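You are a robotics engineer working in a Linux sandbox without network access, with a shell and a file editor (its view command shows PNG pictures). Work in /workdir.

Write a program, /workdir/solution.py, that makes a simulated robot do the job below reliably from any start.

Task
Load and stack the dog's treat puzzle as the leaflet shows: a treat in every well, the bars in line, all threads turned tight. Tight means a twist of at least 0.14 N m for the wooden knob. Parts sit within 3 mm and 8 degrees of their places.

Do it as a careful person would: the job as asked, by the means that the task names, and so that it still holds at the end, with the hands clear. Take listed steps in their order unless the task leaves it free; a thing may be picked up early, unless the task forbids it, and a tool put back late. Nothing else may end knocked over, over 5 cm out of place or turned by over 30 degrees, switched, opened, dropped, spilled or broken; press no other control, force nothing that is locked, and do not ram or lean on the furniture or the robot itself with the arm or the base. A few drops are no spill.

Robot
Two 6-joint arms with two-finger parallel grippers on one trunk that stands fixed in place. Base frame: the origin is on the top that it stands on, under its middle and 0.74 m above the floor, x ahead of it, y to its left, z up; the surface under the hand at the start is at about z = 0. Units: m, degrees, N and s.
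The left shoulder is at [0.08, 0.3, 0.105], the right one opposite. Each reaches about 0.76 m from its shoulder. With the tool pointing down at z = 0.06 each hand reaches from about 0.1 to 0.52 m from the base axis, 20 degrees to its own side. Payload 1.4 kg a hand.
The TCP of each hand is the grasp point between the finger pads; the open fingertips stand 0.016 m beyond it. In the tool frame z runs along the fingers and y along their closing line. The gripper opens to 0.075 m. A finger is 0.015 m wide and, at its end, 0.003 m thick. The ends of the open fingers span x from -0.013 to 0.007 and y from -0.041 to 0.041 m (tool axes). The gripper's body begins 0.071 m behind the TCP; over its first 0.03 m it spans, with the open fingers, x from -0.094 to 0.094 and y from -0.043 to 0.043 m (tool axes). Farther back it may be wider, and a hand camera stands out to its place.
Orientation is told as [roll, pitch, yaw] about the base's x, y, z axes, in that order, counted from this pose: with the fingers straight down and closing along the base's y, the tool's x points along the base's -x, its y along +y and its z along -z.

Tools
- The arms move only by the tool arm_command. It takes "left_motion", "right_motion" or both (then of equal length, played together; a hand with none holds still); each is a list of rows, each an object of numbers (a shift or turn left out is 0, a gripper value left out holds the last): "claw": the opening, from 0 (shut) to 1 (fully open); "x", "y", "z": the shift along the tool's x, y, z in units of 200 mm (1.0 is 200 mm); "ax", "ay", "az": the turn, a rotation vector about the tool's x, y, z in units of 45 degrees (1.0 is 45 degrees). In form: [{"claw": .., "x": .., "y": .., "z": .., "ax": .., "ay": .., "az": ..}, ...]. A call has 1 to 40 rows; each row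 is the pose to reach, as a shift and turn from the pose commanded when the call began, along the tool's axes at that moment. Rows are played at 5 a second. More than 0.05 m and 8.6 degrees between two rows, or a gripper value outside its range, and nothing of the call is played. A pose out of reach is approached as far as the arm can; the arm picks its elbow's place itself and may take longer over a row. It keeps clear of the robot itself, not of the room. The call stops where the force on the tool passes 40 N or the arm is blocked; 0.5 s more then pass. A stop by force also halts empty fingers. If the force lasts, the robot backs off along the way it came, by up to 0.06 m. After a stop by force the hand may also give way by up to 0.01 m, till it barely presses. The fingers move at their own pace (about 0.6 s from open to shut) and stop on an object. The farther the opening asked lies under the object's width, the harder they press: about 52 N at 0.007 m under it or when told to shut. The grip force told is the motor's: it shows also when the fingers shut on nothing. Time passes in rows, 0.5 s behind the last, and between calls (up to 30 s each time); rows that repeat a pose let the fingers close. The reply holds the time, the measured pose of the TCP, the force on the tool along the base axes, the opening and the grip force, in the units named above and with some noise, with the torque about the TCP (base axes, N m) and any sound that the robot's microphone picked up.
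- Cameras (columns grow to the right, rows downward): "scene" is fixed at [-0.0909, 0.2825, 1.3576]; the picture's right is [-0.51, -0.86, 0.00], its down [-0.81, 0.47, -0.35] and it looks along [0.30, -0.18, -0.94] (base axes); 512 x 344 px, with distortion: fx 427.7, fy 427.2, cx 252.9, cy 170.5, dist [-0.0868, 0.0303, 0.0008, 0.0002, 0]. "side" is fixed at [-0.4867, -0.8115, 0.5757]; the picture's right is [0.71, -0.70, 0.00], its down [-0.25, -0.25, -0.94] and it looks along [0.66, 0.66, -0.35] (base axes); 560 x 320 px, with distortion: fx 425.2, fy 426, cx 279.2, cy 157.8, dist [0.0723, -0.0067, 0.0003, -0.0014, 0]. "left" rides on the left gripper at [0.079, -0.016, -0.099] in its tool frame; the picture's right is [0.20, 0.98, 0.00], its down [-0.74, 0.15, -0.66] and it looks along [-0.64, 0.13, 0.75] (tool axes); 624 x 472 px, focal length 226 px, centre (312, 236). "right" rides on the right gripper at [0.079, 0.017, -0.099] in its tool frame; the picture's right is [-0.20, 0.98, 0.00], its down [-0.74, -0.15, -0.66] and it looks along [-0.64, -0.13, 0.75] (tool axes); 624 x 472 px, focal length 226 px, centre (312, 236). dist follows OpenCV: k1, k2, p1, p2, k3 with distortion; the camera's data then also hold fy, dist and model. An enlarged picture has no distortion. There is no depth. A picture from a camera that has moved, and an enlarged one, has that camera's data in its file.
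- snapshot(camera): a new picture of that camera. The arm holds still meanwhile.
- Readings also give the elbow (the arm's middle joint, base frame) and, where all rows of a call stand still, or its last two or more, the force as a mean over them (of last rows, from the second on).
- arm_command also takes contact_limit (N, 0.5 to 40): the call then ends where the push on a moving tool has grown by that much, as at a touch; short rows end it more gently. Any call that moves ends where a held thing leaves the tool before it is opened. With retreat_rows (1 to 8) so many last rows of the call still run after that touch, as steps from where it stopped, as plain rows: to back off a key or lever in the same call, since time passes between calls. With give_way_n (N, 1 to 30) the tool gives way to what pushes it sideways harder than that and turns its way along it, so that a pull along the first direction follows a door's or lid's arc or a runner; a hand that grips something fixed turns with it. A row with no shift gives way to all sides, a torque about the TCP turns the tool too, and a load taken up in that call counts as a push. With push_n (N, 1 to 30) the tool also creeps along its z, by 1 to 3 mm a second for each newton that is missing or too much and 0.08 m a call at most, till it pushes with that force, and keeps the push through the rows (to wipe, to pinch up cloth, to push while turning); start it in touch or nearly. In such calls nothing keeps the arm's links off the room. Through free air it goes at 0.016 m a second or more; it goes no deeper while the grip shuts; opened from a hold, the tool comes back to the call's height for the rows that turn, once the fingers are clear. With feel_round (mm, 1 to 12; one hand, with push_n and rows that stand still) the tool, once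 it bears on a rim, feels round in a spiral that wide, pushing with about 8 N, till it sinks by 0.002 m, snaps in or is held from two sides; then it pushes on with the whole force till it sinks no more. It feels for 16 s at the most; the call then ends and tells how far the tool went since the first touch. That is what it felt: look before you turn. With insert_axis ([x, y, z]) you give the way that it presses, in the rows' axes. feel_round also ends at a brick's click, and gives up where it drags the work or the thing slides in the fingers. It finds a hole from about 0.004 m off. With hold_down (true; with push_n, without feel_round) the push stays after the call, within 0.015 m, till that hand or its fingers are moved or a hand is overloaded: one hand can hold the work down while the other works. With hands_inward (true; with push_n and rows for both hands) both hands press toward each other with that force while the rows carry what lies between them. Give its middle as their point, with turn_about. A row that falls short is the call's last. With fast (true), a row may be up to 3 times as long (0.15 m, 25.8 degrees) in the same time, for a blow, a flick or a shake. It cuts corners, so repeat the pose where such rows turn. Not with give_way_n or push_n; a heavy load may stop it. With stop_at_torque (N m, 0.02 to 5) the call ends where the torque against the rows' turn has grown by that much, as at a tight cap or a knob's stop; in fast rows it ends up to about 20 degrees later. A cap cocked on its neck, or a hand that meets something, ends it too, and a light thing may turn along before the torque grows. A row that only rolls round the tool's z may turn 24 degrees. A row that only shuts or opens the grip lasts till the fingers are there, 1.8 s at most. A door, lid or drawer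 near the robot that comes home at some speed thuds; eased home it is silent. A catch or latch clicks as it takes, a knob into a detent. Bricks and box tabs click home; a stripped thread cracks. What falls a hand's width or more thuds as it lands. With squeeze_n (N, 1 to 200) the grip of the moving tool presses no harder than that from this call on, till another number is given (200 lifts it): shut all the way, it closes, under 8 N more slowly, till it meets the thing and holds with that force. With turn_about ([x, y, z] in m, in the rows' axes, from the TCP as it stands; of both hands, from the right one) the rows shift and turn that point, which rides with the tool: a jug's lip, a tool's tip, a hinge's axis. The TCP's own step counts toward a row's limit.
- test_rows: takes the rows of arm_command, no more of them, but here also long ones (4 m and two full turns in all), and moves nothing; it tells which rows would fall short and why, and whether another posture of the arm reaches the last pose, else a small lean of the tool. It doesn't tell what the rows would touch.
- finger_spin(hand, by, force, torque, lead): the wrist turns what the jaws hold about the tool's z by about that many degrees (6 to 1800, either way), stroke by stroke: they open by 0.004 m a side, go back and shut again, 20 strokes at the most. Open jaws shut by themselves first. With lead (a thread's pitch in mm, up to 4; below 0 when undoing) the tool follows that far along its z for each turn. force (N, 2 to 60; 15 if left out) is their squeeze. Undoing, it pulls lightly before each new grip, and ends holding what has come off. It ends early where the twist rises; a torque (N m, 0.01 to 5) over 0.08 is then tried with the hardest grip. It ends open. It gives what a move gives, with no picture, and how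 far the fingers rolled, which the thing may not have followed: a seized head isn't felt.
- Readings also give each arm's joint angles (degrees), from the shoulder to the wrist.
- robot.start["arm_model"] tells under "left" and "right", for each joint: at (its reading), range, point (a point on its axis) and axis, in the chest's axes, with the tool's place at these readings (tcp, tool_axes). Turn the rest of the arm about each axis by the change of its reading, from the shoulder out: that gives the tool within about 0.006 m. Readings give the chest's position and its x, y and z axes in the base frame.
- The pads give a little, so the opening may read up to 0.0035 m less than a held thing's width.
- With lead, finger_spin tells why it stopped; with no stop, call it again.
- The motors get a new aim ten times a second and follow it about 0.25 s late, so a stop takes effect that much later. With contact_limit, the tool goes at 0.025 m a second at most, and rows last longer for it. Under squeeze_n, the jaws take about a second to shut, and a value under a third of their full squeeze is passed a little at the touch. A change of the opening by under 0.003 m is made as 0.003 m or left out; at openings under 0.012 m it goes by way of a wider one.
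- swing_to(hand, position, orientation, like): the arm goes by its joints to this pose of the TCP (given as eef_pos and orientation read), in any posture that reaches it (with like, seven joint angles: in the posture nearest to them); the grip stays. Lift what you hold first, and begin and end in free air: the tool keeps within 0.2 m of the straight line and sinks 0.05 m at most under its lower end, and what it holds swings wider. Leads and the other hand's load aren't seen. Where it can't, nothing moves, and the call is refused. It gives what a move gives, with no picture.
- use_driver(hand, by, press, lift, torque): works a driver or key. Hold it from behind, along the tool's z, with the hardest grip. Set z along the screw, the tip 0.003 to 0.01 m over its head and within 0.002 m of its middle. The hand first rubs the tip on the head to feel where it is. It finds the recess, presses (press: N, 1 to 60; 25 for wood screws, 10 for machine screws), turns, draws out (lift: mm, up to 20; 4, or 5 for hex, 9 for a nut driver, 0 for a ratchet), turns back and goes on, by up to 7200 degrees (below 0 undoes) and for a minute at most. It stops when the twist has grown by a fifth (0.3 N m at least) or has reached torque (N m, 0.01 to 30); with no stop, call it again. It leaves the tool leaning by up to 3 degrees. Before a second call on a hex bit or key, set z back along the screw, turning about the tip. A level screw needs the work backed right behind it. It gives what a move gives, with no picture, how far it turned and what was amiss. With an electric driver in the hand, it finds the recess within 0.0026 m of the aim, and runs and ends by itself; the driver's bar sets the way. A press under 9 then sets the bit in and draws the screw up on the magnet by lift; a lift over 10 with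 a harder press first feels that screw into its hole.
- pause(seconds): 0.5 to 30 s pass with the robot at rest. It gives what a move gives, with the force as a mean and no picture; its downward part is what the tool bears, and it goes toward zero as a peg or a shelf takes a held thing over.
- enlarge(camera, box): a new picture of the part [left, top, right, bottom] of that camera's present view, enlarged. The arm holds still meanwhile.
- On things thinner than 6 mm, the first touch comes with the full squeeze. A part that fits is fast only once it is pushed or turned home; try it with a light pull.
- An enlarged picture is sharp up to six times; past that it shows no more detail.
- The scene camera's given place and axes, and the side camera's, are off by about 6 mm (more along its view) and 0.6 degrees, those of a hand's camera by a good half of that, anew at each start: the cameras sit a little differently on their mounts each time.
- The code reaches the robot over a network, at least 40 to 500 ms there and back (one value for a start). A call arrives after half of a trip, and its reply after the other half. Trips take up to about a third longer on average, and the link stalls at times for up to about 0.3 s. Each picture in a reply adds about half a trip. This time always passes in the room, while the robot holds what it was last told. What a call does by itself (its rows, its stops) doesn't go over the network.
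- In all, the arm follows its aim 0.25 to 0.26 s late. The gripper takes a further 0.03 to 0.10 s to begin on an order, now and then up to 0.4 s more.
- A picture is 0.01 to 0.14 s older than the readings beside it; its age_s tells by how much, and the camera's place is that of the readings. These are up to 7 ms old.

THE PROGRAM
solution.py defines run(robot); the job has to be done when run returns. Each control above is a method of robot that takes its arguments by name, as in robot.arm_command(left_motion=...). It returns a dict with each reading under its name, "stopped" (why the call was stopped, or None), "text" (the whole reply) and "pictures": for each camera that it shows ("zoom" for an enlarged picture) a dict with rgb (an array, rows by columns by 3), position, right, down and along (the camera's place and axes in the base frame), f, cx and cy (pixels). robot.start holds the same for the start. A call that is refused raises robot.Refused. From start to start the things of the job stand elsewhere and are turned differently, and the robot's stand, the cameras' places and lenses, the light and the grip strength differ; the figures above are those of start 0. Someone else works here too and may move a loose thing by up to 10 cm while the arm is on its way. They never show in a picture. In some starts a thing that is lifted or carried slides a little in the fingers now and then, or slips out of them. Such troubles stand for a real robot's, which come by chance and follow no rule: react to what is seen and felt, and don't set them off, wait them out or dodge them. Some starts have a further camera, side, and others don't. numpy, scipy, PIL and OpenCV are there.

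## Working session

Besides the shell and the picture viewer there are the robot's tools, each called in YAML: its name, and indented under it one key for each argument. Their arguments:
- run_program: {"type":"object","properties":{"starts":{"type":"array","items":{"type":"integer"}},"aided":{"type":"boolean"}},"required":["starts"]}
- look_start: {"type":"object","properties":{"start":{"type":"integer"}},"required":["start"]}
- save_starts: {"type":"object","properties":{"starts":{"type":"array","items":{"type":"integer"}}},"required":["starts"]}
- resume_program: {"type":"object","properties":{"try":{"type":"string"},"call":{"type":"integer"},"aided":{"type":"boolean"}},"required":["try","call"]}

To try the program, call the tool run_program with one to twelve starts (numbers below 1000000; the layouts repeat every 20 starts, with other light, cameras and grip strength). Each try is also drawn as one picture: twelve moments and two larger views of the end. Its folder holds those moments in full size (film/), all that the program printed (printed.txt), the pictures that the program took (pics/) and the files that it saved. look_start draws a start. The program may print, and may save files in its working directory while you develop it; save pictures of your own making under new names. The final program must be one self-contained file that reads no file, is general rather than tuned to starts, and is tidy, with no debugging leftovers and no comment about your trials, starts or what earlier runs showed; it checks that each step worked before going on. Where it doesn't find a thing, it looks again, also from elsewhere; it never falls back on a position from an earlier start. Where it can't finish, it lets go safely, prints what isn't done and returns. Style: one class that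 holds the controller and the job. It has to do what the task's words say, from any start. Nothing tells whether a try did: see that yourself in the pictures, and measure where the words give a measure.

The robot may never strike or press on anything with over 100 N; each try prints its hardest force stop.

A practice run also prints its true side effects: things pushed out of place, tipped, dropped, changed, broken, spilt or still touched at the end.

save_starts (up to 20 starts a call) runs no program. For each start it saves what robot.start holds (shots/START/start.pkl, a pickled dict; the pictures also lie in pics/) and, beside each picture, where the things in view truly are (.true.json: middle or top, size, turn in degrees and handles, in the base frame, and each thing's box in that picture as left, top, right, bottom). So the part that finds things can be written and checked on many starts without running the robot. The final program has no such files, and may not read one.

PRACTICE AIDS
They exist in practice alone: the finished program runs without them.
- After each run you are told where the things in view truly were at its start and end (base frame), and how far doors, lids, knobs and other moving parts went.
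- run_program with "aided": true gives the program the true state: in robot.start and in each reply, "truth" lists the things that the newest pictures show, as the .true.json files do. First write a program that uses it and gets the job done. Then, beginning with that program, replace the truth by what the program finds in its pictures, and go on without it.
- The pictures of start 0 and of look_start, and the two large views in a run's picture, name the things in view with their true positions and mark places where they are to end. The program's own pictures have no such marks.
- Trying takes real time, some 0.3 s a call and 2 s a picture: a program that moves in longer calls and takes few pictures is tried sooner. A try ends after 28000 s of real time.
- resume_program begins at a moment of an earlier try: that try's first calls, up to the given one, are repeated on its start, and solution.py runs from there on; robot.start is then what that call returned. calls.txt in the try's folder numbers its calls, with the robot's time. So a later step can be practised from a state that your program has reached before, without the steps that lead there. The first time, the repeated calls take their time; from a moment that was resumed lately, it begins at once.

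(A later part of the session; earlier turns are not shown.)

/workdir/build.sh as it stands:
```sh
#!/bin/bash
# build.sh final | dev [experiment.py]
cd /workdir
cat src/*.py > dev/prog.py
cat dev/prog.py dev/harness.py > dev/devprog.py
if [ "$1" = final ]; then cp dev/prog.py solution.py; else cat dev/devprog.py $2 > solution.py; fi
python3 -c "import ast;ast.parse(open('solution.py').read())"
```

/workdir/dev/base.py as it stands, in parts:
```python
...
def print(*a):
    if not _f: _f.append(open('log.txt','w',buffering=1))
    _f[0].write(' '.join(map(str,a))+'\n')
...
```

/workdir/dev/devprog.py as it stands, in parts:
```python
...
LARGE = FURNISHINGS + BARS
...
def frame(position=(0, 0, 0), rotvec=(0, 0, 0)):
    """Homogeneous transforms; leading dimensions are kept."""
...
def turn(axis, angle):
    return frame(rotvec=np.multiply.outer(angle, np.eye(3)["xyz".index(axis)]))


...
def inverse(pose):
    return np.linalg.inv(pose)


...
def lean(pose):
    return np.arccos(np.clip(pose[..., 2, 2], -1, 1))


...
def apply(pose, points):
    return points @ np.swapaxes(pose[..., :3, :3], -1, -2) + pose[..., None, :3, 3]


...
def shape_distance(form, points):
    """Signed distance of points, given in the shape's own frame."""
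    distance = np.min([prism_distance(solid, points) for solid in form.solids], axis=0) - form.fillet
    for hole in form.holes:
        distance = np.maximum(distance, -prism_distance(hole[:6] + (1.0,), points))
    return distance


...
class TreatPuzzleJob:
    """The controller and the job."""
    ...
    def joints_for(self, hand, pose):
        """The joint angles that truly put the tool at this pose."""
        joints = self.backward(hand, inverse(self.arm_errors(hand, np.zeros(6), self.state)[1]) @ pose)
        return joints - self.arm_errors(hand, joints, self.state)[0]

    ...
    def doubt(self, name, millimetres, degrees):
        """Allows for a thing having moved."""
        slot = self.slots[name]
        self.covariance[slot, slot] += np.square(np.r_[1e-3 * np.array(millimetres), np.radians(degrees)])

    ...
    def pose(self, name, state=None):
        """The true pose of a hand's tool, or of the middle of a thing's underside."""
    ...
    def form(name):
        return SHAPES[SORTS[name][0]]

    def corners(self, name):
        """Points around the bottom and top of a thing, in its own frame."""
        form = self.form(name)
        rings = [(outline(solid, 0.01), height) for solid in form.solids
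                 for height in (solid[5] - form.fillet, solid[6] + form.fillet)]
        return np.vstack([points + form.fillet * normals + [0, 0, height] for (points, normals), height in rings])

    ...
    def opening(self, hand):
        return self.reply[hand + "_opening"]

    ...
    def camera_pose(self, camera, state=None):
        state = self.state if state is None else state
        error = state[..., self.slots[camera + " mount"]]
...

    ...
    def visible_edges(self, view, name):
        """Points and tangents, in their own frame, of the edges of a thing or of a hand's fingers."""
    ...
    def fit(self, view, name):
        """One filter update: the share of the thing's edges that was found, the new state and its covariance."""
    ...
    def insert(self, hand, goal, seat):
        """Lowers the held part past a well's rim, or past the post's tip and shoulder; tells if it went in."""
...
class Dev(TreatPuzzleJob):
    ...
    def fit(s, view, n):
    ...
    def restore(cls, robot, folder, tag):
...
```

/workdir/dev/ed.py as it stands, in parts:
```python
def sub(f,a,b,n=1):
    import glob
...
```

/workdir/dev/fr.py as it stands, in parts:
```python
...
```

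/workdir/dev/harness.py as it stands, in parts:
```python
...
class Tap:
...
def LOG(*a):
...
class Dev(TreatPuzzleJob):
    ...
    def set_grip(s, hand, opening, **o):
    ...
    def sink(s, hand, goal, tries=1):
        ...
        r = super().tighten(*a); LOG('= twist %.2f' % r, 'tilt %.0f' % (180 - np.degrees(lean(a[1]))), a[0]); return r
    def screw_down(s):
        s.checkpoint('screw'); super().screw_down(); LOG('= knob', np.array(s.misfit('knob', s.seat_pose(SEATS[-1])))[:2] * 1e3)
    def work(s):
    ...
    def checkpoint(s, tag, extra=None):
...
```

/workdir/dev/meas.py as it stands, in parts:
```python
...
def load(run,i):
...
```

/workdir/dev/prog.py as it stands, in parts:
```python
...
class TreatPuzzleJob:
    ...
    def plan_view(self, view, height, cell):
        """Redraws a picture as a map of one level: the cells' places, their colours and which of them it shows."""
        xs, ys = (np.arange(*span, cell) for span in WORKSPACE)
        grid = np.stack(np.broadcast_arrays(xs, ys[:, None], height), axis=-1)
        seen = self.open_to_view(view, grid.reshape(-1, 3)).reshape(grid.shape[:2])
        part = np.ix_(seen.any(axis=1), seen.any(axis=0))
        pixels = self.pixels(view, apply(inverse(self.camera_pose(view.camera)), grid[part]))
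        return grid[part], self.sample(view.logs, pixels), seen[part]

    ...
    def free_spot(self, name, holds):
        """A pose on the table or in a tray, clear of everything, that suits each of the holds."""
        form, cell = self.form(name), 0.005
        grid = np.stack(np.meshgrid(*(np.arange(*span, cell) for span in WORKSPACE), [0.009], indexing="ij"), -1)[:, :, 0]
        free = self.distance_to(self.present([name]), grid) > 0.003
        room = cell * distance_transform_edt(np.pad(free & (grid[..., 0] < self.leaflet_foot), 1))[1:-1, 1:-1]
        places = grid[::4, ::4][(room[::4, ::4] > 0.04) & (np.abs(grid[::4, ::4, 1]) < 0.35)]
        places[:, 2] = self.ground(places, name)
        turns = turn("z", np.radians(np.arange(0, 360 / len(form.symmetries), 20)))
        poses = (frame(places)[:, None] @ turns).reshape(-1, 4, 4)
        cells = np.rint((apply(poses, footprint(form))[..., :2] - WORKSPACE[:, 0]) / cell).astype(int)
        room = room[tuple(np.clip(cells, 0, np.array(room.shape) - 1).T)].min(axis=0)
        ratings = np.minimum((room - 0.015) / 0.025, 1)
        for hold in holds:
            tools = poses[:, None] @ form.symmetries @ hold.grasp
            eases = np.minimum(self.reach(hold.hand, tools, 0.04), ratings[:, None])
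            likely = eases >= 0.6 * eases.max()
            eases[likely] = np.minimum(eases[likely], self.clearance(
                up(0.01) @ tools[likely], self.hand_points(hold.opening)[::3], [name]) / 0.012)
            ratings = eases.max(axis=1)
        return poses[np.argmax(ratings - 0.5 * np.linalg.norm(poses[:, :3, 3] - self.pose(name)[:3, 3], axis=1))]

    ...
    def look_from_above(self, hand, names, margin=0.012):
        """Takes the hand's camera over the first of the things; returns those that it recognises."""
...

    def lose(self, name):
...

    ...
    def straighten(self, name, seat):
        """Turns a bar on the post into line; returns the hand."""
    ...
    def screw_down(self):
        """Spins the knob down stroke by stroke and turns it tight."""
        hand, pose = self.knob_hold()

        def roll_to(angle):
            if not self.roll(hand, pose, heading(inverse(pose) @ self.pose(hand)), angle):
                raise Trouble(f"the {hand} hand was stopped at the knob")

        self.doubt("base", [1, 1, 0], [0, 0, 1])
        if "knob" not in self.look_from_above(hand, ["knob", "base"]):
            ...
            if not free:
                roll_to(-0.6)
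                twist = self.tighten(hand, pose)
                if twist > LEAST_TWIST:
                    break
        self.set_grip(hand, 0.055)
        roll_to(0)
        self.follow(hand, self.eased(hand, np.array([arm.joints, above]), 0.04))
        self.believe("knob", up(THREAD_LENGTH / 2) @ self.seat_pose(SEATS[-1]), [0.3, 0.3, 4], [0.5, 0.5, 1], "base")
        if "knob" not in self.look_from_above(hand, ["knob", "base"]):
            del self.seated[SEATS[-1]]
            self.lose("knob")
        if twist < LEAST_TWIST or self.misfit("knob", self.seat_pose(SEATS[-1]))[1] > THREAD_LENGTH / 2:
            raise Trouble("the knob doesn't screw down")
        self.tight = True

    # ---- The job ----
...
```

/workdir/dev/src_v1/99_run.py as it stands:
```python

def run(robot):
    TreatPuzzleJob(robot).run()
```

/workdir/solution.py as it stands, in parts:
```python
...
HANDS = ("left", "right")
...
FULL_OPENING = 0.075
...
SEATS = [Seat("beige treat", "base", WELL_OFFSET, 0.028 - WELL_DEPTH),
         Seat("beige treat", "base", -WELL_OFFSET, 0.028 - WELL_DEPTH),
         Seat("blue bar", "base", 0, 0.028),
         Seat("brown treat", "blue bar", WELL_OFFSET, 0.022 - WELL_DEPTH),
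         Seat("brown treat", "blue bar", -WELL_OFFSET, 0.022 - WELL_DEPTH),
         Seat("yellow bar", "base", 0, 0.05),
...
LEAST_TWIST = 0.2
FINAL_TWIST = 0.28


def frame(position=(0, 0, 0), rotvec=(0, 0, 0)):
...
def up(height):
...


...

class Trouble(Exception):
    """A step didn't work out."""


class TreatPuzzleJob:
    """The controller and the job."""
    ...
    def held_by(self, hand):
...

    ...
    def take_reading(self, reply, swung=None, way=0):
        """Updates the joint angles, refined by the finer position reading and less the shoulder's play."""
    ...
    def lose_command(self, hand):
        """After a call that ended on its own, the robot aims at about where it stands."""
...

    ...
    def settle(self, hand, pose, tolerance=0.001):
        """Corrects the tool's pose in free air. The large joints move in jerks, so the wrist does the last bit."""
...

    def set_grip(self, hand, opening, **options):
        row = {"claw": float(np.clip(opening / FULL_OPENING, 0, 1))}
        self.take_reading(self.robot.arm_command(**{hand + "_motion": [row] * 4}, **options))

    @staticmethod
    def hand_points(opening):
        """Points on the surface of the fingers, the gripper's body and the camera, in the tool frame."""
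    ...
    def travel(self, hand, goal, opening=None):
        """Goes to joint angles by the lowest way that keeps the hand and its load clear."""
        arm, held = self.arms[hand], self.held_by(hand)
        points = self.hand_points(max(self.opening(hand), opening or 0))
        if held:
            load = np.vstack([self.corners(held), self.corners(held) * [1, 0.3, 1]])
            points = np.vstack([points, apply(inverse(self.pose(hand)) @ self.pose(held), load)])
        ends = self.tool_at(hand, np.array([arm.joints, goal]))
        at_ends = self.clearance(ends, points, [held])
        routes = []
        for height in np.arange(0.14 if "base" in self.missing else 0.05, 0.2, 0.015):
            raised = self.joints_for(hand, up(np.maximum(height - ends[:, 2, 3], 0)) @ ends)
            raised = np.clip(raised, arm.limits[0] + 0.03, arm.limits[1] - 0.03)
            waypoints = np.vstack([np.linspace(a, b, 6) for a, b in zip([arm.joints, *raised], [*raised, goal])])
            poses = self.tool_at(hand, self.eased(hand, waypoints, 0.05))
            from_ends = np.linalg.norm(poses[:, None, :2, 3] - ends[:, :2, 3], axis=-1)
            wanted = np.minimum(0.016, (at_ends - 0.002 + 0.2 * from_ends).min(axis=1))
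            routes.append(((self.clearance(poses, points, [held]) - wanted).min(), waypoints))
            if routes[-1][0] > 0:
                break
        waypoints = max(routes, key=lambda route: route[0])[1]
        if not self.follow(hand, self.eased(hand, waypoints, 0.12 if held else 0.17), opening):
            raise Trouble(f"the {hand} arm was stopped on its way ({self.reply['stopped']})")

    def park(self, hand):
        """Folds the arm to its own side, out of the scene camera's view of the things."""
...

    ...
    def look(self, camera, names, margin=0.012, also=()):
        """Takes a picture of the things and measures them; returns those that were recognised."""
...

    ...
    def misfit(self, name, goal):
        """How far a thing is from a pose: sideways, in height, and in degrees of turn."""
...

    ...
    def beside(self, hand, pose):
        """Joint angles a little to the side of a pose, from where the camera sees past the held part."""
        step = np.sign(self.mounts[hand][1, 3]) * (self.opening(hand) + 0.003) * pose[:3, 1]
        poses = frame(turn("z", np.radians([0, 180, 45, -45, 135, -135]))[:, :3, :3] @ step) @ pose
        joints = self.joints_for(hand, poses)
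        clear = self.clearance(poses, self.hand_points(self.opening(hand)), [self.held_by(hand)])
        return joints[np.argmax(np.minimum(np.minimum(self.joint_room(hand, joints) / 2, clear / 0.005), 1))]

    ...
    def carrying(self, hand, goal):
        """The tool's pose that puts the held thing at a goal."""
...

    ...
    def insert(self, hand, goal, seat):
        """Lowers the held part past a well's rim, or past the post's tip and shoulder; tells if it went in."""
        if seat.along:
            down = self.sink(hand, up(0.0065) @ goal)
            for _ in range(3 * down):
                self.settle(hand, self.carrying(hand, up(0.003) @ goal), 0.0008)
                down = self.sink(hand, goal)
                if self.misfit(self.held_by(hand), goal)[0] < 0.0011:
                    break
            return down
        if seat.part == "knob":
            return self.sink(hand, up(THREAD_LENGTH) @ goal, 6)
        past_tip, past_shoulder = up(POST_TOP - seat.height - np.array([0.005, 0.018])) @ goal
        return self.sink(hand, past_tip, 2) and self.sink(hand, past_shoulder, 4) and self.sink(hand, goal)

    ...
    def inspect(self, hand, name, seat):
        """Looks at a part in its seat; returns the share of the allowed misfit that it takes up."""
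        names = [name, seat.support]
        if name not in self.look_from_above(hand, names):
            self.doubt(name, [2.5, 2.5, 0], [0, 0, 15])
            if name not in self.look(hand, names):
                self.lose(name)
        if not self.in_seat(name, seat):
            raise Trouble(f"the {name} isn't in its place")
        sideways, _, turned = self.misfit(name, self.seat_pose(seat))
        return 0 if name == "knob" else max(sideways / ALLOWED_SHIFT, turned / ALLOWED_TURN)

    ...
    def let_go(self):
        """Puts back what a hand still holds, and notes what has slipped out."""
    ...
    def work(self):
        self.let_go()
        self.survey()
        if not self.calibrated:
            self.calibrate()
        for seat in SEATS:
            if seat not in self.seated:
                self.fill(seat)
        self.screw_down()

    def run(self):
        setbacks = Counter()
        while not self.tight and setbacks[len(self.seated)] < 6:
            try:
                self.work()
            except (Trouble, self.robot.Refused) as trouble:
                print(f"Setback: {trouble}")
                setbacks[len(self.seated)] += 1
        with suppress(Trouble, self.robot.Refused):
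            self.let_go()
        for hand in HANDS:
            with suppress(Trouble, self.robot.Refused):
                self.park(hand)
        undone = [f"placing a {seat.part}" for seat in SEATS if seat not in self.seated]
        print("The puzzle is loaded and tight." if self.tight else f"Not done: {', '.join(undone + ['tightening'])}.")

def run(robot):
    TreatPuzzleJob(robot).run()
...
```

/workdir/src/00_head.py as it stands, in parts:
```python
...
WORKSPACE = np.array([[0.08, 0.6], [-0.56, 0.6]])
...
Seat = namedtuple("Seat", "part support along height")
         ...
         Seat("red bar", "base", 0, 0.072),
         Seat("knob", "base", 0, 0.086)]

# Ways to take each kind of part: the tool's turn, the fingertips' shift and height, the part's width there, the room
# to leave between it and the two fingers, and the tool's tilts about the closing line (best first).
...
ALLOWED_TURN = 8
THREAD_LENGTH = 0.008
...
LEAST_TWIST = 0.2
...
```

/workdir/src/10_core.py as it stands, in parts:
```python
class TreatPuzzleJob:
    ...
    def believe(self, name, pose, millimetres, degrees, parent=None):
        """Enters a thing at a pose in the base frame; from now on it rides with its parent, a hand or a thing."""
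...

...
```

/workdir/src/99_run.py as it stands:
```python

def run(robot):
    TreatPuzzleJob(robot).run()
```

View /workdir/view/m.png

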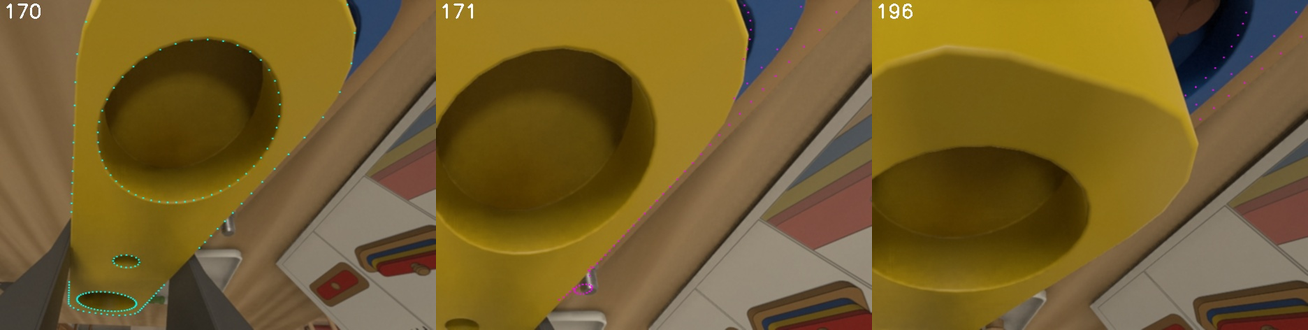

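```bash
cd /workdir && python3 - <<'E'
import pickle
f=open('runs/025_start60/replies.pkl','rb')
n=0
while True:
    try: name,kw,r=pickle.load(f)
    except EOFError: break
    if n in (289,290,291,292): print(n,name,{k:(v[:1] if isinstance(v,list) else v) for k,v in kw.items()},'\n  ',r['text'][:900].replace('\n',' | '))
    n+=1
E
cat dev/p1.py | head -40; cat dev/ed.py
```

```text
289 arm_command {'left_motion': [{'x': -0.00020463773041193636, 'y': -0.0006076336847725405, 'z': -0.003432865231059873, 'ax': -0.0003636541027480717, 'ay': -3.690783779457443e-05, 'az': 0.00013277357331375014}]} 
   time_s: 592.4 | left_eef_pos: [0.1955, -0.1012, 0.0247] | left_orientation: [-0.3, -16.8, -116.8] | left_force: [0.2, -0.6, -1.2] | left_torque: [-0.06, -0.01, 0.0] | left_opening: 0.032 | left_grip_force: 0.0 | left_joint angles: [70.7, 32.0, 0.0, 85.5, 50.9, 77.8, -44.9] | left_elbow: [0.113, 0.1492, 0.329] | right_eef_pos: [0.0412, -0.5128, 0.1661] | right_orientation: [-0.1, -3.8, -95.1] | right_force: [0.7, 1.8, -1.9] | right_torque: [-0.04, 0.04, -0.01] | right_opening: 0.039 | right_grip_force: 0.1 | right_joint angles: [-95.0, -5.9, 0.0, 100.2, 81.9, 90.1, 0.1] | right_elbow: [0.061, -0.2932, 0.368] | left joints allow a turn about the tool's z of: [70.0, -170.0] | chest position: [0.0001, -0.0002, 0.1048] | chest axes: [[1.0, 0.0, 0.0], [0.0, 1.0, 0.0], [0.0, 0.0, 1.0]]
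290 arm_command {'left_motion': [{'x': -0.0014310792043221738, 'y': 0.0006743880016865655, 'z': -0.0030044920772329814, 'ax': -0.0015794580123312764, 'ay': -0.0013524855628192117, 'az': 0.0004696350805661374}]} 
   time_s: 593.3 | left_eef_pos: [0.1962, -0.1024, 0.0288] | left_orientation: [0.2, -17.3, -116.9] | left_force: [0.5, -3.9, 0.0] | left_torque: [0.01, 0.02, 0.0] | left_opening: 0.032 | left_grip_force: 0.1 | left_joint angles: [70.6, 31.4, 0.0, 85.5, 50.7, 77.7, -44.9] | left_elbow: [0.1119, 0.1511, 0.3299] | right_eef_pos: [0.0412, -0.5128, 0.1661] | right_orientation: [-0.1, -3.8, -95.1] | right_force: [1.6, 1.8, -2.4] | right_torque: [-0.04, 0.01, -0.01] | right_opening: 0.039 | right_grip_force: 0.1 | right_joint angles: [-95.0, -5.9, 0.0, 100.2, 81.9, 90.1, 0.1] | right_elbow: [0.061, -0.2932, 0.368] | left joints allow a turn about the tool's z of: [70.0, -170.0] | chest position: [0.0001, -0.0002, 0.1048] | chest axes: [[1.0, 0.0, 0.0], [0.0, 1.0, 0.0], [0.0, 0.0, 1.0]]
291 arm_command {'left_motion': [{'claw': 0.0}], 'squeeze_n': 20} 
   time_s: 594.8 | left_eef_pos: [0.1968, -0.103, 0.0324] | left_orientation: [0.8, -17.7, -117.0] | left_force: [0.9, -4.7, 0.6] | left_mean force: [0.79, -1.64, 0.72] | left_torque: [0.05, 0.01, 0.02] | left_opening: 0.0128 | left_grip_force: 13.6 | left_joint angles: [70.6, 30.8, 0.0, 85.6, 50.5, 77.8, -44.9] | left_elbow: [0.1108, 0.1531, 0.3322] | right_eef_pos: [0.0413, -0.5129, 0.1661] | right_orientation: [-0.2, -3.8, -95.0] | right_force: [-0.1, 0.6, 0.6] | right_mean force: [0.97, 2.24, -2.32] | right_torque: [0.03, 0.0, 0.01] | right_opening: 0.039 | right_grip_force: 0.0 | right_joint angles: [-94.9, -5.9, 0.0, 100.2, 81.9, 90.2, 0.1] | right_elbow: [0.061, -0.2932, 0.368] | left joints allow a turn about the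 tool's z of: [70.0, -170.0] | chest position: [0.0001, -0.0002, 0.1048] | chest axes: [[1.0, 0.0, 0.0], [0.0, 1.0, 0.0], [0.0, 0.0, 1.0]] | stops so far: 1, the hardest at 40 N | stopped in row 1 (left hand): the force
292 arm_command {'left_motion': [{'x': -0.025886868941305298, 'y': 0.010848028006004706, 'z': -0.05041587261581057, 'ax': -0.018075236909841804, 'ay': -0.018171073609213634, 'az': 0.00537716606540337}]} 
   time_s: 596.6 | left_eef_pos: [0.1956, -0.1025, 0.0529] | left_orientation: [0.7, -17.6, -117.2] | left_force: [0.1, -0.1, -0.7] | left_torque: [-0.02, 0.0, -0.01] | left_opening: 0.0128 | left_grip_force: 17.5 | left_joint angles: [70.8, 29.9, 0.0, 82.3, 55.0, 77.9, -44.9] | left_elbow: [0.11, 0.157, 0.334] | right_eef_pos: [0.0413, -0.5128, 0.1661] | right_orientation: [-0.2, -3.8, -95.0] | right_force: [0.0, -0.5, 0.5] | right_torque: [0.03, 0.02, -0.02] | right_opening: 0.039 | right_grip_force: 0.0 | right_joint angles: [-94.9, -5.9, 0.0, 100.2, 81.9, 90.2, 0.1] | right_elbow: [0.061, -0.2932, 0.368] | left joints allow a turn about the tool's z of: [70.0, -170.0] | chest position: [0.0001, -0.0002, 0.1048] | chest axes: [[1.0, 0.0, 0.0], [0.0, 1.0, 0.0], [0.0, 0.0, 1.0]] | stops so far: 1, the hardest at 40 N
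import sys; sys.path.insert(0,'dev')
from fr import *
import json
def world(L,pitch=0):
    st=pickle.load(open(f'shots/{L}/start.pkl','rb')); j=TreatPuzzleJob(SimpleNamespace(start=st)); seen={}
    for f in __import__('glob').glob(f'shots/{L}/pics/*.true.json'):
        for t in json.load(open(f))['things']: seen[(t['name'],tuple(t['centre']))]=t
    T=list(seen.values())
    for n in SORTS:
        c=[t for t in T if all(w in t['name'].split() for w in n.split() if not w.isdigit())]
        k=int(n[-1])-1 if n[-1].isdigit() else 0
        if len(c)<=k: continue
        t=c[k]; j.believe(n,frame(t['centre'][:2]+[t['foot_top_z'][0]],[0,0,np.radians(t['yaw']+90*('tray' in n))]),[1,1,1],[1,1,1]); j.missing.discard(n)
    j.leaflet_foot=[t for t in T if t['name']=='leaflet'][0]['centre'][0]-.1
    for h in HANDS: j.state[j.slots[h][3]]=np.radians(pitch)
    return j
if __name__=='__main__':
  for L in range(int(sys.argv[1]),20,2):
    j=world(L); out='%2d'%L; t=time.time()
    for seat in SEATS:
        names=[n for n in j.present(j.seated.values()) if n.startswith(seat.part)]
        if not names: out+=' ?'; j.believe(seat.part,j.seat_pose(seat),[1]*3,[1]*3) if seat.part in SORTS else 0; continue
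        (r,h,s),n=max(((j.choose_hold(n,seat),n) for n in names),key=lambda p:p[0][0])
        out+=' %.1f%s%d%s'%(r,h.hand[0],h.key[3],'E' if h.key[2].turn else '')
        if s:
            P=j.free_spot(n,[h,s]); j.believe(n,P,[1]*3,[1]*3); r2,h2,s2=j.choose_hold(n,seat); out+='(%.1f>%.1f%s%s)'%(h.ease,r2,h2.hand[0],'!' if s2 else '')
        j.believe(n,j.seat_pose(seat),[1]*3,[1]*3,seat.support); j.seated[seat]=n
    h,P=j.knob_hold(); print(out,'knob',h[0],round(180-np.degrees(lean(P))),'%.0fs'%(time.time()-t),flush=True)
def sub(f,a,b,n=1):
    import glob
    f=glob.glob('/workdir/src/%s*'%f)[0] if '/' not in f else f
    s=open(f).read(); assert a in s,(f,a); open(f,'w').write(s.replace(a,b) if n==0 else s.replace(a,b,n))
```

```bash
cd /workdir && export OMP_NUM_THREADS=1 OPENBLAS_NUM_THREADS=1; cat dev/fr.py | head -20; ls runs/025_start30/ck | head -70 | tr '\n' ' '; cat > dev/t1.py <<'E'
import sys; sys.path.insert(0,'dev')
from devprog import *
import devprog
devprog.LOG=lambda *a:None
for run,tag in (('025_start30','f101'),('025_start30','f064'),('025_start60','f293')):
  for d in (None,([5,.3,3],[1,10,1]),([3,.1,4],[1,5,1])):
    import glob
    t=[f for f in glob.glob(f'runs/{run}/ck/f*.pkl') if int(f.split('/')[-1][1:4])==int(tag[1:])+1][0].split('/')[-1][:-4]
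    s,v,n=Dev.restore(SimpleNamespace(),'runs/'+run,t)
    if d: s.doubt(n,*d)
    b=s.pose(n); q,s.state,c=TreatPuzzleJob.fit(s,v,n); print(run,t,n,d,'q%.2f'%q,(s.pose(n)-b)[:3,3]*1e3,np.degrees(lean(s.pose(n))).round(1))
E
python3 dev/t1.py
```

```text
import sys; sys.path.insert(0,'dev')
from devprog import *
import devprog
devprog._log.append(open('/dev/null','w'))
def load(folder):
    f=open(folder+'/replies.pkl','rb'); R=[]
    while True:
        try: R.append(pickle.load(f))
        except EOFError: return R
def fake(folder):
    R=load(folder); st=R[0][2]
    for p in st['pictures'].values(): p['rgb']=cv2.imdecode(p['rgb'],1)
    return SimpleNamespace(start=st,n=0,truth=st.get('truth')),R
if __name__=='__main__':
    np.set_printoptions(precision=2)
    rb,R=fake(sys.argv[1]); j=TreatPuzzleJob(rb)
    cmd={h:j.arms[h].command for h in HANDS}; prev={h:np.degrees(j.arms[h].joints) for h in HANDS}; pc=dict(prev)
    for i,(n,kw,r) in enumerate(R):
        if n!='arm_command': continue
        for h in HANDS:
end.pkl f004.pkl f005.pkl f006.pkl f007.pkl f008.pkl f009.pkl f010.pkl f010b.pkl f010bb.pkl f010bbb.pkl f010bbbb.pkl f010bbbbb.pkl f011.pkl f013.pkl f014.pkl f016.pkl f016b.pkl f016bb.pkl f019.pkl f020.pkl f022.pkl f025.pkl f025b.pkl f033.pkl f034.pkl f041.pkl f041b.pkl f044.pkl f044b.pkl f046.pkl f048.pkl f048b.pkl f059.pkl f065.pkl f066.pkl f075.pkl f075b.pkl f078.pkl f078b.pkl f084.pkl f085.pkl f093.pkl f093b.pkl f096.pkl f102.pkl f103.pkl f103b.pkl f108.pkl f109.pkl f109b.pkl f122.pkl f123.pkl f123b.pkl f138.pkl f139.pkl f140.pkl f141.pkl f142.pkl f145.pkl f145b.pkl f151.pkl f152.pkl f152b.pkl f160.pkl f161.pkl f161b.pkl f169.pkl f170.pkl f170b.pkl 025_start30 f102 brown treat 1 None q0.94 [-0.1  0.1 -1.2] 1.0
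025_start30 f102 brown treat 1 ([5, 0.3, 3], [1, 10, 1]) q0.97 [-0.1  0.5 -1.6] 1.2
025_start30 f102 brown treat 1 ([3, 0.1, 4], [1, 5, 1]) q0.97 [-0.   0.5 -1.6] 1.6
025_start30 f065 beige treat 1 None q1.00 [0.3 2.  0.6] 0.8
025_start30 f065 beige treat 1 ([5, 0.3, 3], [1, 10, 1]) q0.84 [0.4 2.4 0.3] 0.8
025_start30 f065 beige treat 1 ([3, 0.1, 4], [1, 5, 1]) q0.85 [0.4 2.4 0.4] 0.8
025_start60 f294 green treat 1 None q1.00 [-0.6 -1.   1.1] 1.3
025_start60 f294 green treat 1 ([5, 0.3, 3], [1, 10, 1]) q0.96 [-0.6 -0.9  1.2] 1.2
025_start60 f294 green treat 1 ([3, 0.1, 4], [1, 5, 1]) q0.96 [-0.6 -0.8  1.3] 1.2
```

```bash
cd /workdir && export OMP_NUM_THREADS=1 OPENBLAS_NUM_THREADS=1; cat > dev/t2.py <<'E'
import sys,glob,re; sys.path.insert(0,'dev')
from devprog import *
import devprog
devprog.LOG=lambda *a:None
np.set_printoptions(precision=2)
for run in sorted(glob.glob('runs/025*')):
    L=open(run+'/log.txt').read().split('\n')
    for i,l in enumerate(L):
        if not l.startswith('> place'): continue
        sees=[x.split() for x in L[i:i+7] if x.startswith('  see')]
        if not sees or 'bar' not in sees[0] and 'knob' not in sees[0]: continue
        s,v,name=Dev.restore(SimpleNamespace(),run,'f%03d'%int(sees[0][1])); hand=v.camera
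        step=np.sign(s.mounts[hand][1,3])*(s.opening(hand)+.003)*s.pose(hand)[:3,1]
        pose=frame(-step)@s.pose(hand)
        poses=frame(turn("z", np.radians([0, 180, 45, -45, 135, -135]))[:, :3, :3] @ step) @ pose
        into=inverse(poses@inverse(s.pose(hand))@s.pose(name))
        marks=apply(into@s.pose('base'),s.corners('base'))
        eye=apply(inverse(s.pose(name)),s.camera_pose(hand)[:3,3])[0]
        lines=eye+np.linspace(0,1,50)[:,None,None,None]*(marks-eye)
        seen=(shape_distance(s.form(name),lines).min(axis=0)>0).mean(axis=1)
        print(run[9:],name[:6],hand[0],'tilt %.0f'%(180-np.degrees(lean(pose))),seen,[' '.join(x[3:6]) if x[3]=='base' else ' '.join(x[5:7]) for x in sees[1:]])
E
python3 dev/t2.py
```

```text
start16 blue b l tilt 10 [0.62 0.74 0.42 0.28 0.71 0.61] ['base 97 q=0.64']
start16 yellow l tilt 0 [0.57 0.72 0.42 0.3  0.71 0.63] ['base 89 q=0.68', '68 q=0.86']
start16 red ba l tilt 12 [0.63 0.71 0.56 0.47 0.71 0.65] ['base 95 q=0.75', '87 q=0.90']
start16 knob r tilt 21 [1.   0.97 0.93 1.   0.94 0.99] ['base 113 q=0.64', '93 q=0.83']
start17 blue b l tilt 20 [0.54 0.76 0.34 0.15 0.69 0.57] ['base 73 q=0.74']
start17 yellow l tilt 19 [0.6  0.76 0.34 0.16 0.68 0.58] ['base 68 q=0.64', '58 q=0.74']
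start17 red ba l tilt 10 [0.74 1.   0.81 0.74 1.   1.  ] ['base 77 q=0.47', '100 q=0.97']
start17 knob r tilt 0 [0.95 0.92 0.78 1.   0.92 0.94] ['base 111 q=0.78', '118 q=0.74']
start30 blue b l tilt 10 [0.61 0.74 0.34 0.15 0.72 0.62] ['base 80 q=0.66']
start30 yellow l tilt 10 [0.61 0.74 0.35 0.14 0.73 0.64] ['base 78 q=0.63', '58 q=0.85']
start30 red ba l tilt 10 [0.62 0.74 0.51 0.37 0.72 0.63] ['base 45 q=0.58', '86 q=0.99']
start30 knob r tilt 31 [1.   1.   0.99 1.   1.   1.  ] ['base 105 q=0.54', '135 q=0.75']
start39 blue b l tilt 0 [0.71 1.   0.78 0.73 1.   1.  ] ['base 140 q=0.85']
start39 yellow l tilt 10 [0.58 0.72 0.41 0.27 0.71 0.62] ['base 80 q=0.71', '52 q=0.82']
start39 red ba l tilt 10 [0.6  0.73 0.45 0.31 0.73 0.64] ['base 43 q=0.79', '67 q=0.88']
start39 knob r tilt 1 [0.92 0.98 0.82 0.95 0.85 1.  ] ['base 138 q=0.62', '125 q=0.79']
start60 blue b l tilt 20 [0.37 0.76 0.26 0.   0.74 0.64] ['base 49 q=0.54']
start60 yellow l tilt 20 [0.4  0.76 0.26 0.   0.73 0.63] ['base 56 q=0.36', '13 q=0.00']
start60 yellow l tilt 30 [0.22 0.77 0.3  0.13 0.7  0.57] ['base 7 q=0.00', '15 q=0.00']
start60 yellow l tilt 11 [0.71 1.   0.77 0.74 1.   1.  ] ['base 92 q=0.86', '120 q=0.94']
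start60 red ba l tilt 12 [0.72 1.   0.77 0.74 1.   1.  ] ['base 84 q=0.71', '107 q=0.91']
start60 knob r tilt 30 [1. 1. 1. 1. 1. 1.] ['base 71 q=0.77', '124 q=0.90']
start66 blue b l tilt 10 [0.57 0.71 0.4  0.26 0.66 0.58] ['base 78 q=0.60']
start66 yellow l tilt 9 [0.57 0.72 0.41 0.26 0.69 0.6 ] ['base 81 q=0.61', '51 q=0.93']
start66 red ba l tilt 9 [0.6  0.72 0.55 0.43 0.7  0.61] ['base 43 q=0.50', '81 q=0.97']
start66 knob r tilt 9 [1.   1.   0.87 1.   0.96 1.  ] ['base 147 q=0.71', '132 q=0.87']
start73 blue b l tilt 30 [0.35 0.79 0.34 0.18 0.79 0.62] ['base 77 q=0.76']
start73 yellow l tilt 30 [0.36 0.79 0.34 0.18 0.8  0.63] ['base 38 q=0.72', '47 q=0.89']
start73 red ba l tilt 30 [0.57 0.78 0.38 0.21 0.79 0.65] ['base 36 q=0.57', '95 q=0.85']
start73 knob r tilt 20 [0.96 1.   0.92 0.99 0.99 1.  ] ['base 111 q=0.57', '99 q=0.70']
start84 blue b l tilt 10 [0.62 0.73 0.44 0.29 0.71 0.6 ] ['base 107 q=0.74']
start84 yellow l tilt 10 [0.62 0.73 0.43 0.29 0.7  0.6 ] ['base 90 q=0.85', '71 q=0.91']
start84 red ba l tilt 10 [0.63 0.74 0.56 0.42 0.72 0.63] ['base 48 q=0.70', '96 q=0.94']
start84 knob r tilt 20 [1.   0.98 0.98 1.   0.96 1.  ] ['base 116 q=0.79', '108 q=0.73']
```

```bash
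cd /workdir && export OMP_NUM_THREADS=1 OPENBLAS_NUM_THREADS=1; cat > dev/t2.py <<'E'
import sys,glob,re; sys.path.insert(0,'dev')
from devprog import *
import devprog
devprog.LOG=lambda *a:None
from collections import defaultdict
R=defaultdict(list)
for run in sorted(glob.glob('runs/025*')):
    L=open(run+'/log.txt').read().split('\n')
    for i,l in enumerate(L):
        if not l.startswith('> place'): continue
        sees=[x.split() for x in L[i:i+7] if x.startswith('  see')]
        if not sees: continue
        s,v,name=Dev.restore(SimpleNamespace(),run,'f%03d'%int(sees[0][1])); hand=v.camera
        step=np.sign(s.mounts[hand][1,3])*(s.opening(hand)+.003)*s.pose(hand)[:3,1]
        pose=frame(-step)@s.pose(hand)
        v.size=np.array([624,472]); v.focal=226; v.centre=np.array([312,236.])
        row=[]
        for k in (1,-1,1.5,-1.5):
            s.arms[hand].joints=s.joints_for(hand,frame(k*step)@pose)
            stack=[o for o in s.seated.values() if o in LARGE][-1:]
            E=s.visible_edges(v,'base')
            row+=[len(E),(E[:,0,2]>.04).sum(),len(s.visible_edges(v,stack[0])) if stack else 0]
        R[name.rstrip(' 12'),int(round((180-np.degrees(lean(pose)))/10))*10].append(row)
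for k in sorted(R): print(k,len(R[k]),np.mean(R[k],0).round().astype(int).reshape(4,3).tolist())
E
python3 dev/t2.py
```

```text
('beige treat', 10) 10 [[151, 18, 0], [146, 15, 0], [151, 15, 0], [161, 16, 0]]
('beige treat', 20) 7 [[153, 26, 0], [149, 21, 0], [152, 19, 0], [161, 23, 0]]
('blue bar', 0) 1 [[138, 50, 0], [200, 28, 0], [63, 14, 0], [160, 5, 0]]
('blue bar', 10) 4 [[94, 40, 0], [139, 50, 0], [157, 50, 0], [167, 51, 0]]
('blue bar', 20) 2 [[68, 24, 0], [133, 50, 0], [124, 47, 0], [156, 50, 0]]
('blue bar', 30) 1 [[50, 13, 0], [92, 27, 0], [123, 43, 0], [109, 38, 0]]
('brown treat', 10) 10 [[118, 17, 96], [114, 10, 103], [108, 10, 93], [117, 12, 110]]
('brown treat', 20) 9 [[117, 27, 100], [110, 22, 106], [109, 21, 99], [114, 24, 112]]
('green treat', 10) 9 [[120, 16, 104], [112, 9, 106], [97, 9, 108], [119, 14, 108]]
('green treat', 20) 9 [[100, 28, 107], [106, 25, 104], [84, 23, 105], [111, 31, 110]]
('knob', 0) 2 [[124, 32, 120], [130, 31, 122], [137, 32, 122], [112, 31, 118]]
('knob', 10) 1 [[147, 32, 132], [142, 33, 131], [151, 32, 131], [137, 34, 134]]
('knob', 20) 3 [[112, 31, 98], [90, 31, 90], [116, 31, 106], [100, 31, 84]]
('knob', 30) 2 [[87, 31, 128], [74, 31, 116], [98, 32, 126], [75, 32, 128]]
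('red bar', 10) 7 [[62, 42, 88], [85, 36, 107], [49, 34, 125], [60, 30, 143]]
('red bar', 30) 1 [[40, 36, 95], [59, 22, 79], [45, 40, 152], [33, 29, 97]]
('yellow bar', 0) 1 [[88, 43, 64], [91, 48, 104], [99, 48, 124], [95, 47, 162]]
('yellow bar', 10) 5 [[84, 42, 69], [99, 43, 101], [84, 42, 106], [91, 39, 150]]
('yellow bar', 20) 2 [[64, 26, 37], [83, 48, 92], [82, 46, 106], [81, 48, 138]]
('yellow bar', 30) 2 [[21, 7, 31], [72, 37, 73], [64, 40, 65], [78, 44, 100]]
```

```bash
cd /workdir && cp -r src dev/src_025 && python3 - <<'E'
import sys,glob,re; sys.path.insert(0,'dev')
from ed import sub
# view from the clearer side
sub('50','''        step = np.sign(self.mounts[hand][1, 3]) * (self.opening(hand) + 0.003) * pose[:3, 1]
        poses = frame(turn("z", np.radians([0, 180, 45, -45, 135, -135]))[:, :3, :3] @ step) @ pose''',
'''        step = -np.sign(self.mounts[hand][1, 3]) * (self.opening(hand) + 0.003) * pose[:3, 1]
        poses = frame(turn("z", np.radians([0, 45, -45, 180, 135, -135]))[:, :3, :3] @ step) @ pose''')
# a treat that is past the rim is in
sub('60','''            down = self.sink(hand, up(0.0065) @ goal)
            for _ in range(3 * down):
                self.settle(hand, self.carrying(hand, up(0.003) @ goal), 0.0008)
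                down = self.sink(hand, goal)
                if self.misfit(self.held_by(hand), goal)[0] < 0.0011:
                    break
            return down
''','''            if not self.sink(hand, up(0.0065) @ goal):
                return False
            for _ in range(3):
                self.settle(hand, self.carrying(hand, up(0.003) @ goal), 0.0008)
                self.sink(hand, goal)
                if self.misfit(self.held_by(hand), goal)[0] < 0.0011:
                    break
            return True
''')
# one place for stops
sub('20','''    def set_grip(self, hand, opening, **options):
        row = {"claw": float(np.clip(opening / FULL_OPENING, 0, 1))}
        self.take_reading(self.robot.arm_command(**{hand + "_motion": [row] * 4}, **options))
''','''    def set_grip(self, hand, opening, **options):
        row = {"claw": float(np.clip(opening / FULL_OPENING, 0, 1))}
        self.take_reading(self.robot.arm_command(**{hand + "_motion": [row] * 4}, **options))
        if self.reply["stopped"]:
            self.lose_command(hand)
''')
sub('00','''class Trouble(Exception):
    """A step didn't work out."""


''','')
sub('60','''            self.doubt(name, [2.5, 2.5, 0], [0, 0, 15])
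            if name not in self.look(hand, names):''','''            self.doubt(name, [2.5, 2.5, 2], [10, 10, 15])
            if name not in self.look(hand, names):''')
for f in glob.glob('src/*.py'):
    s=open(f).read(); s=s.replace('raise Trouble(','raise RuntimeError('); open(f,'w').write(s)
sub('70','''        self.screw_down()

    def run(self):
        setbacks = Counter()
        while not self.tight and setbacks[len(self.seated)] < 6:
            try:
                self.work()
            except (Trouble, self.robot.Refused) as trouble:
                print(f"Setback: {trouble}")
                setbacks[len(self.seated)] += 1
        with suppress(Trouble, self.robot.Refused):
            self.let_go()
        for hand in HANDS:
            with suppress(Trouble, self.robot.Refused):
                self.park(hand)
        undone = [f"placing a {seat.part}" for seat in SEATS if seat not in self.seated]
        print("The puzzle is loaded and tight." if self.tight else f"Not done: {', '.join(undone + ['tightening'])}.")
''','''        self.screw_down()

    def run(self):
        """Works until the job is done or one step has failed too often; either way the hands end empty and clear."""
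        troubles, setbacks = (RuntimeError, ValueError, self.robot.Refused), Counter()
        while not self.tight and setbacks[len(self.seated)] < MOST_SETBACKS:
            try:
                self.work()
            except troubles as trouble:
                print(f"Setback: {trouble}")
                setbacks[len(self.seated)] += 1
        with suppress(*troubles):
            self.let_go()
        for hand in HANDS:
            with suppress(*troubles):
                self.park(hand)
        undone = [f"placing a {seat.part}" for seat in SEATS if seat not in self.seated] + ["tightening the knob"]
        print("The puzzle is loaded, in line and tight." if self.tight else f"Not done: {', '.join(undone)}.")
''')
sub('00','FINAL_TWIST = 0.28\n','FINAL_TWIST = 0.28\nMOST_SETBACKS = 6\n')
sub('99','def run(robot):','\ndef run(robot):')
E
cat src/99_run.py | cat -A | head; ./build.sh final; awk 'length>120{print FILENAME": "FNR": "length}' src/*.py; python3 -m pyflakes solution.py 2>&1 | head; grep -n "Trouble" src/*.py dev/harness.py
```

```text
$
$
def run(robot):$
    TreatPuzzleJob(robot).run()$
src/50_plan.py: 76: 122
python3.13: No module named pyflakes
```

```bash
cd /workdir && python3 - <<'E'
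import sys,glob,re; sys.path.insert(0,'dev')
from ed import sub
sub('50','''        grid = np.stack(np.meshgrid(*(np.arange(*span, cell) for span in WORKSPACE), [0.009], indexing="ij"), -1)[:, :, 0]
''','''        xs, ys = (np.arange(*span, cell) for span in WORKSPACE)
        grid = np.stack(np.broadcast_arrays(xs[:, None], ys, 0.009), axis=-1)
''')
sub('60','''        self.believe("knob", up(THREAD_LENGTH / 2) @ self.seat_pose(SEATS[-1]), [0.3, 0.3, 4], [0.5, 0.5, 1], "base")
        if "knob" not in self.look_from_above(hand, ["knob", "base"]):
            del self.seated[SEATS[-1]]
            self.lose("knob")
        if twist < LEAST_TWIST or self.misfit("knob", self.seat_pose(SEATS[-1]))[1] > THREAD_LENGTH / 2:
            raise RuntimeError("the knob doesn't screw down")
        self.tight = True
''','''        return hand, twist

    def finish(self):
        """Screws the knob on, and checks that it went down and that the cover stayed in line."""
        hand, twist = self.screw_down()
        self.believe("knob", up(THREAD_LENGTH / 2) @ self.seat_pose(KNOB_SEAT), [0.3, 0.3, 4], [0.5, 0.5, 1], "base")
        self.doubt("red bar", [0.5, 0.5, 0], [0, 0, 5])
        if "knob" not in self.look_from_above(hand, ["knob", "base", "red bar"]):
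            del self.seated[KNOB_SEAT]
            self.lose("knob")
        if twist < LEAST_TWIST or self.misfit("knob", self.seat_pose(KNOB_SEAT))[1] > THREAD_LENGTH / 2:
            raise RuntimeError("the knob doesn't screw down")
        if self.misfit("red bar", self.seat_pose(COVER_SEAT))[2] > 0.8 * ALLOWED_TURN:
            del self.seated[COVER_SEAT]
            raise RuntimeError("the red bar has turned out of line")
        self.tight = True
''')
sub('60','"""Spins the knob down stroke by stroke and turns it tight."""','"""Spins the knob down stroke by stroke and turns it tight; returns the hand and the twist reached."""')
sub('70','        self.screw_down()\n','        self.finish()\n')
sub('00','''         Seat("knob", "base", 0, 0.086)]
''','''         Seat("knob", "base", 0, 0.086)]
COVER_SEAT, KNOB_SEAT = SEATS[-2:]
''')
for f in glob.glob('src/*.py'):
    s=open(f).read(); s=s.replace('SEATS[-1]','KNOB_SEAT'); open(f,'w').write(s)
sub('/workdir/dev/harness.py','''    def screw_down(s):
        s.checkpoint('screw'); super().screw_down();''','''    def finish(s):
        s.checkpoint('screw'); super().finish();''')
E
grep -n "checkpoint s[89]\|checkpoint screw" runs/025_start17/log.txt; cat > dev/r.py <<'E'
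class Inj(Dev):
    turned = 0; stuck = 0; spun = 0
    def seat_pose(s, seat):
        return super().seat_pose(seat) @ turn('z', np.radians(s.turned if seat is SEATS[8] else 0))
    def place(s, hand, seat):
        if seat is SEATS[8]: s.turned = 14
        super().place(hand, seat); s.turned = 0
    def insert(s, hand, goal, seat):
        if seat is SEATS[9] and not s.stuck:
            s.stuck = 1; s.sink(hand, frame([.0022, 0, .008]) @ goal); return True
        return super().insert(hand, goal, seat)
    def screw_down(s):
        r = super().screw_down()
        if not s.spun:
            s.spun = 1; old = s.pose('red bar'); s.turned = -11; s.straighten('red bar', SEATS[8]); s.turned = 0
            s.believe('red bar', old, [.5, .5, .2], [.1, .1, .5], 'base')
        return r
def run(robot):
    j = Inj.restore(Tap(robot), '/workdir/runs/025_start17', 's8')
    j.survey = (lambda f: lambda: (setattr(j, 'survey', f)))(j.survey)
    j.checkpoint = lambda *a: None
    try: j.run()
    except Exception: LOG(traceback.format_exc()); print('EXC', traceback.format_exc()[-300:])
    j.robot.snapshot(camera='scene')
E
./build.sh dev dev/r.py; sed -n 1,3p runs/025_start17/calls.txt
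```

```text
323:== checkpoint s8 call 205
357:== checkpoint s9 call 228
394:== checkpoint screw call 251
1 4.6 s arm_command
2 9.2 s arm_command
3 9.4 s enlarge
```

resume_program:
  try: "025_start17"
  call: 205
  aided: true

```text
start 17: the program ran to its end; ended at 889 s after 158 calls; force stops 0; side effects: none; picture: runs/026_start17/film.png
truly, at the start (base frame, m): treat puzzle base middle [0.28, -0.028, 0.049], turned 167.0 degrees; beige dog treat middle [0.245, -0.223, 0.011], turned 86.0 degrees; beige dog treat middle [0.309, -0.271, 0.011], turned 137.0 degrees; blue treat bar middle [0.33, 0.28, 0.015], turned -90.0 degrees; brown dog treat middle [0.36, -0.319, 0.011], turned -129.0 degrees; brown dog treat middle [0.242, -0.392, 0.007], turned 21.0 degrees; yellow treat bar middle [0.415, 0.28, 0.015], turned -90.0 degrees; green dog treat middle [0.248, -0.305, 0.011], turned 173.0 degrees; green dog treat middle [0.308, -0.321, 0.011], turned 35.0 degrees; red cover bar middle [0.245, 0.28, 0.011], turned -90.0 degrees; wooden knob middle [0.406, -0.259, 0.02], turned 94.0 degrees; puzzle parts tray middle [0.33, 0.28, 0.007], turned -90.0 degrees; dog treat tray middle [0.325, -0.265, 0.007], turned -86.0 degrees; leaflet middle [0.584, 0.093, 0.133], turned -88.0 degrees
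truly, at the end (base frame, m): treat puzzle base middle [0.28, -0.028, 0.049], turned 167.0 degrees; beige dog treat middle [0.347, -0.043, 0.018], turned -12.0 degrees; beige dog treat middle [0.214, -0.012, 0.018], turned 167.0 degrees; blue treat bar middle [0.279, -0.027, 0.039], turned -13.0 degrees; brown dog treat middle [0.213, -0.012, 0.04], turned 167.0 degrees; brown dog treat middle [0.345, -0.041, 0.04], turned -13.0 degrees; yellow treat bar middle [0.279, -0.027, 0.061], turned -14.0 degrees; green dog treat middle [0.346, -0.042, 0.062], turned 166.0 degrees; green dog treat middle [0.213, -0.012, 0.062], turned -13.0 degrees; red cover bar middle [0.28, -0.029, 0.079], turned -14.0 degrees; wooden knob middle [0.28, -0.028, 0.103], turned 118.0 degrees; dog treat tray middle [0.325, -0.265, 0.007], turned -86.0 degrees; puzzle parts tray middle [0.33, 0.28, 0.007], turned -90.0 degrees
Setback: the red bar has turned out of line
The puzzle is loaded, in line and tight.
```

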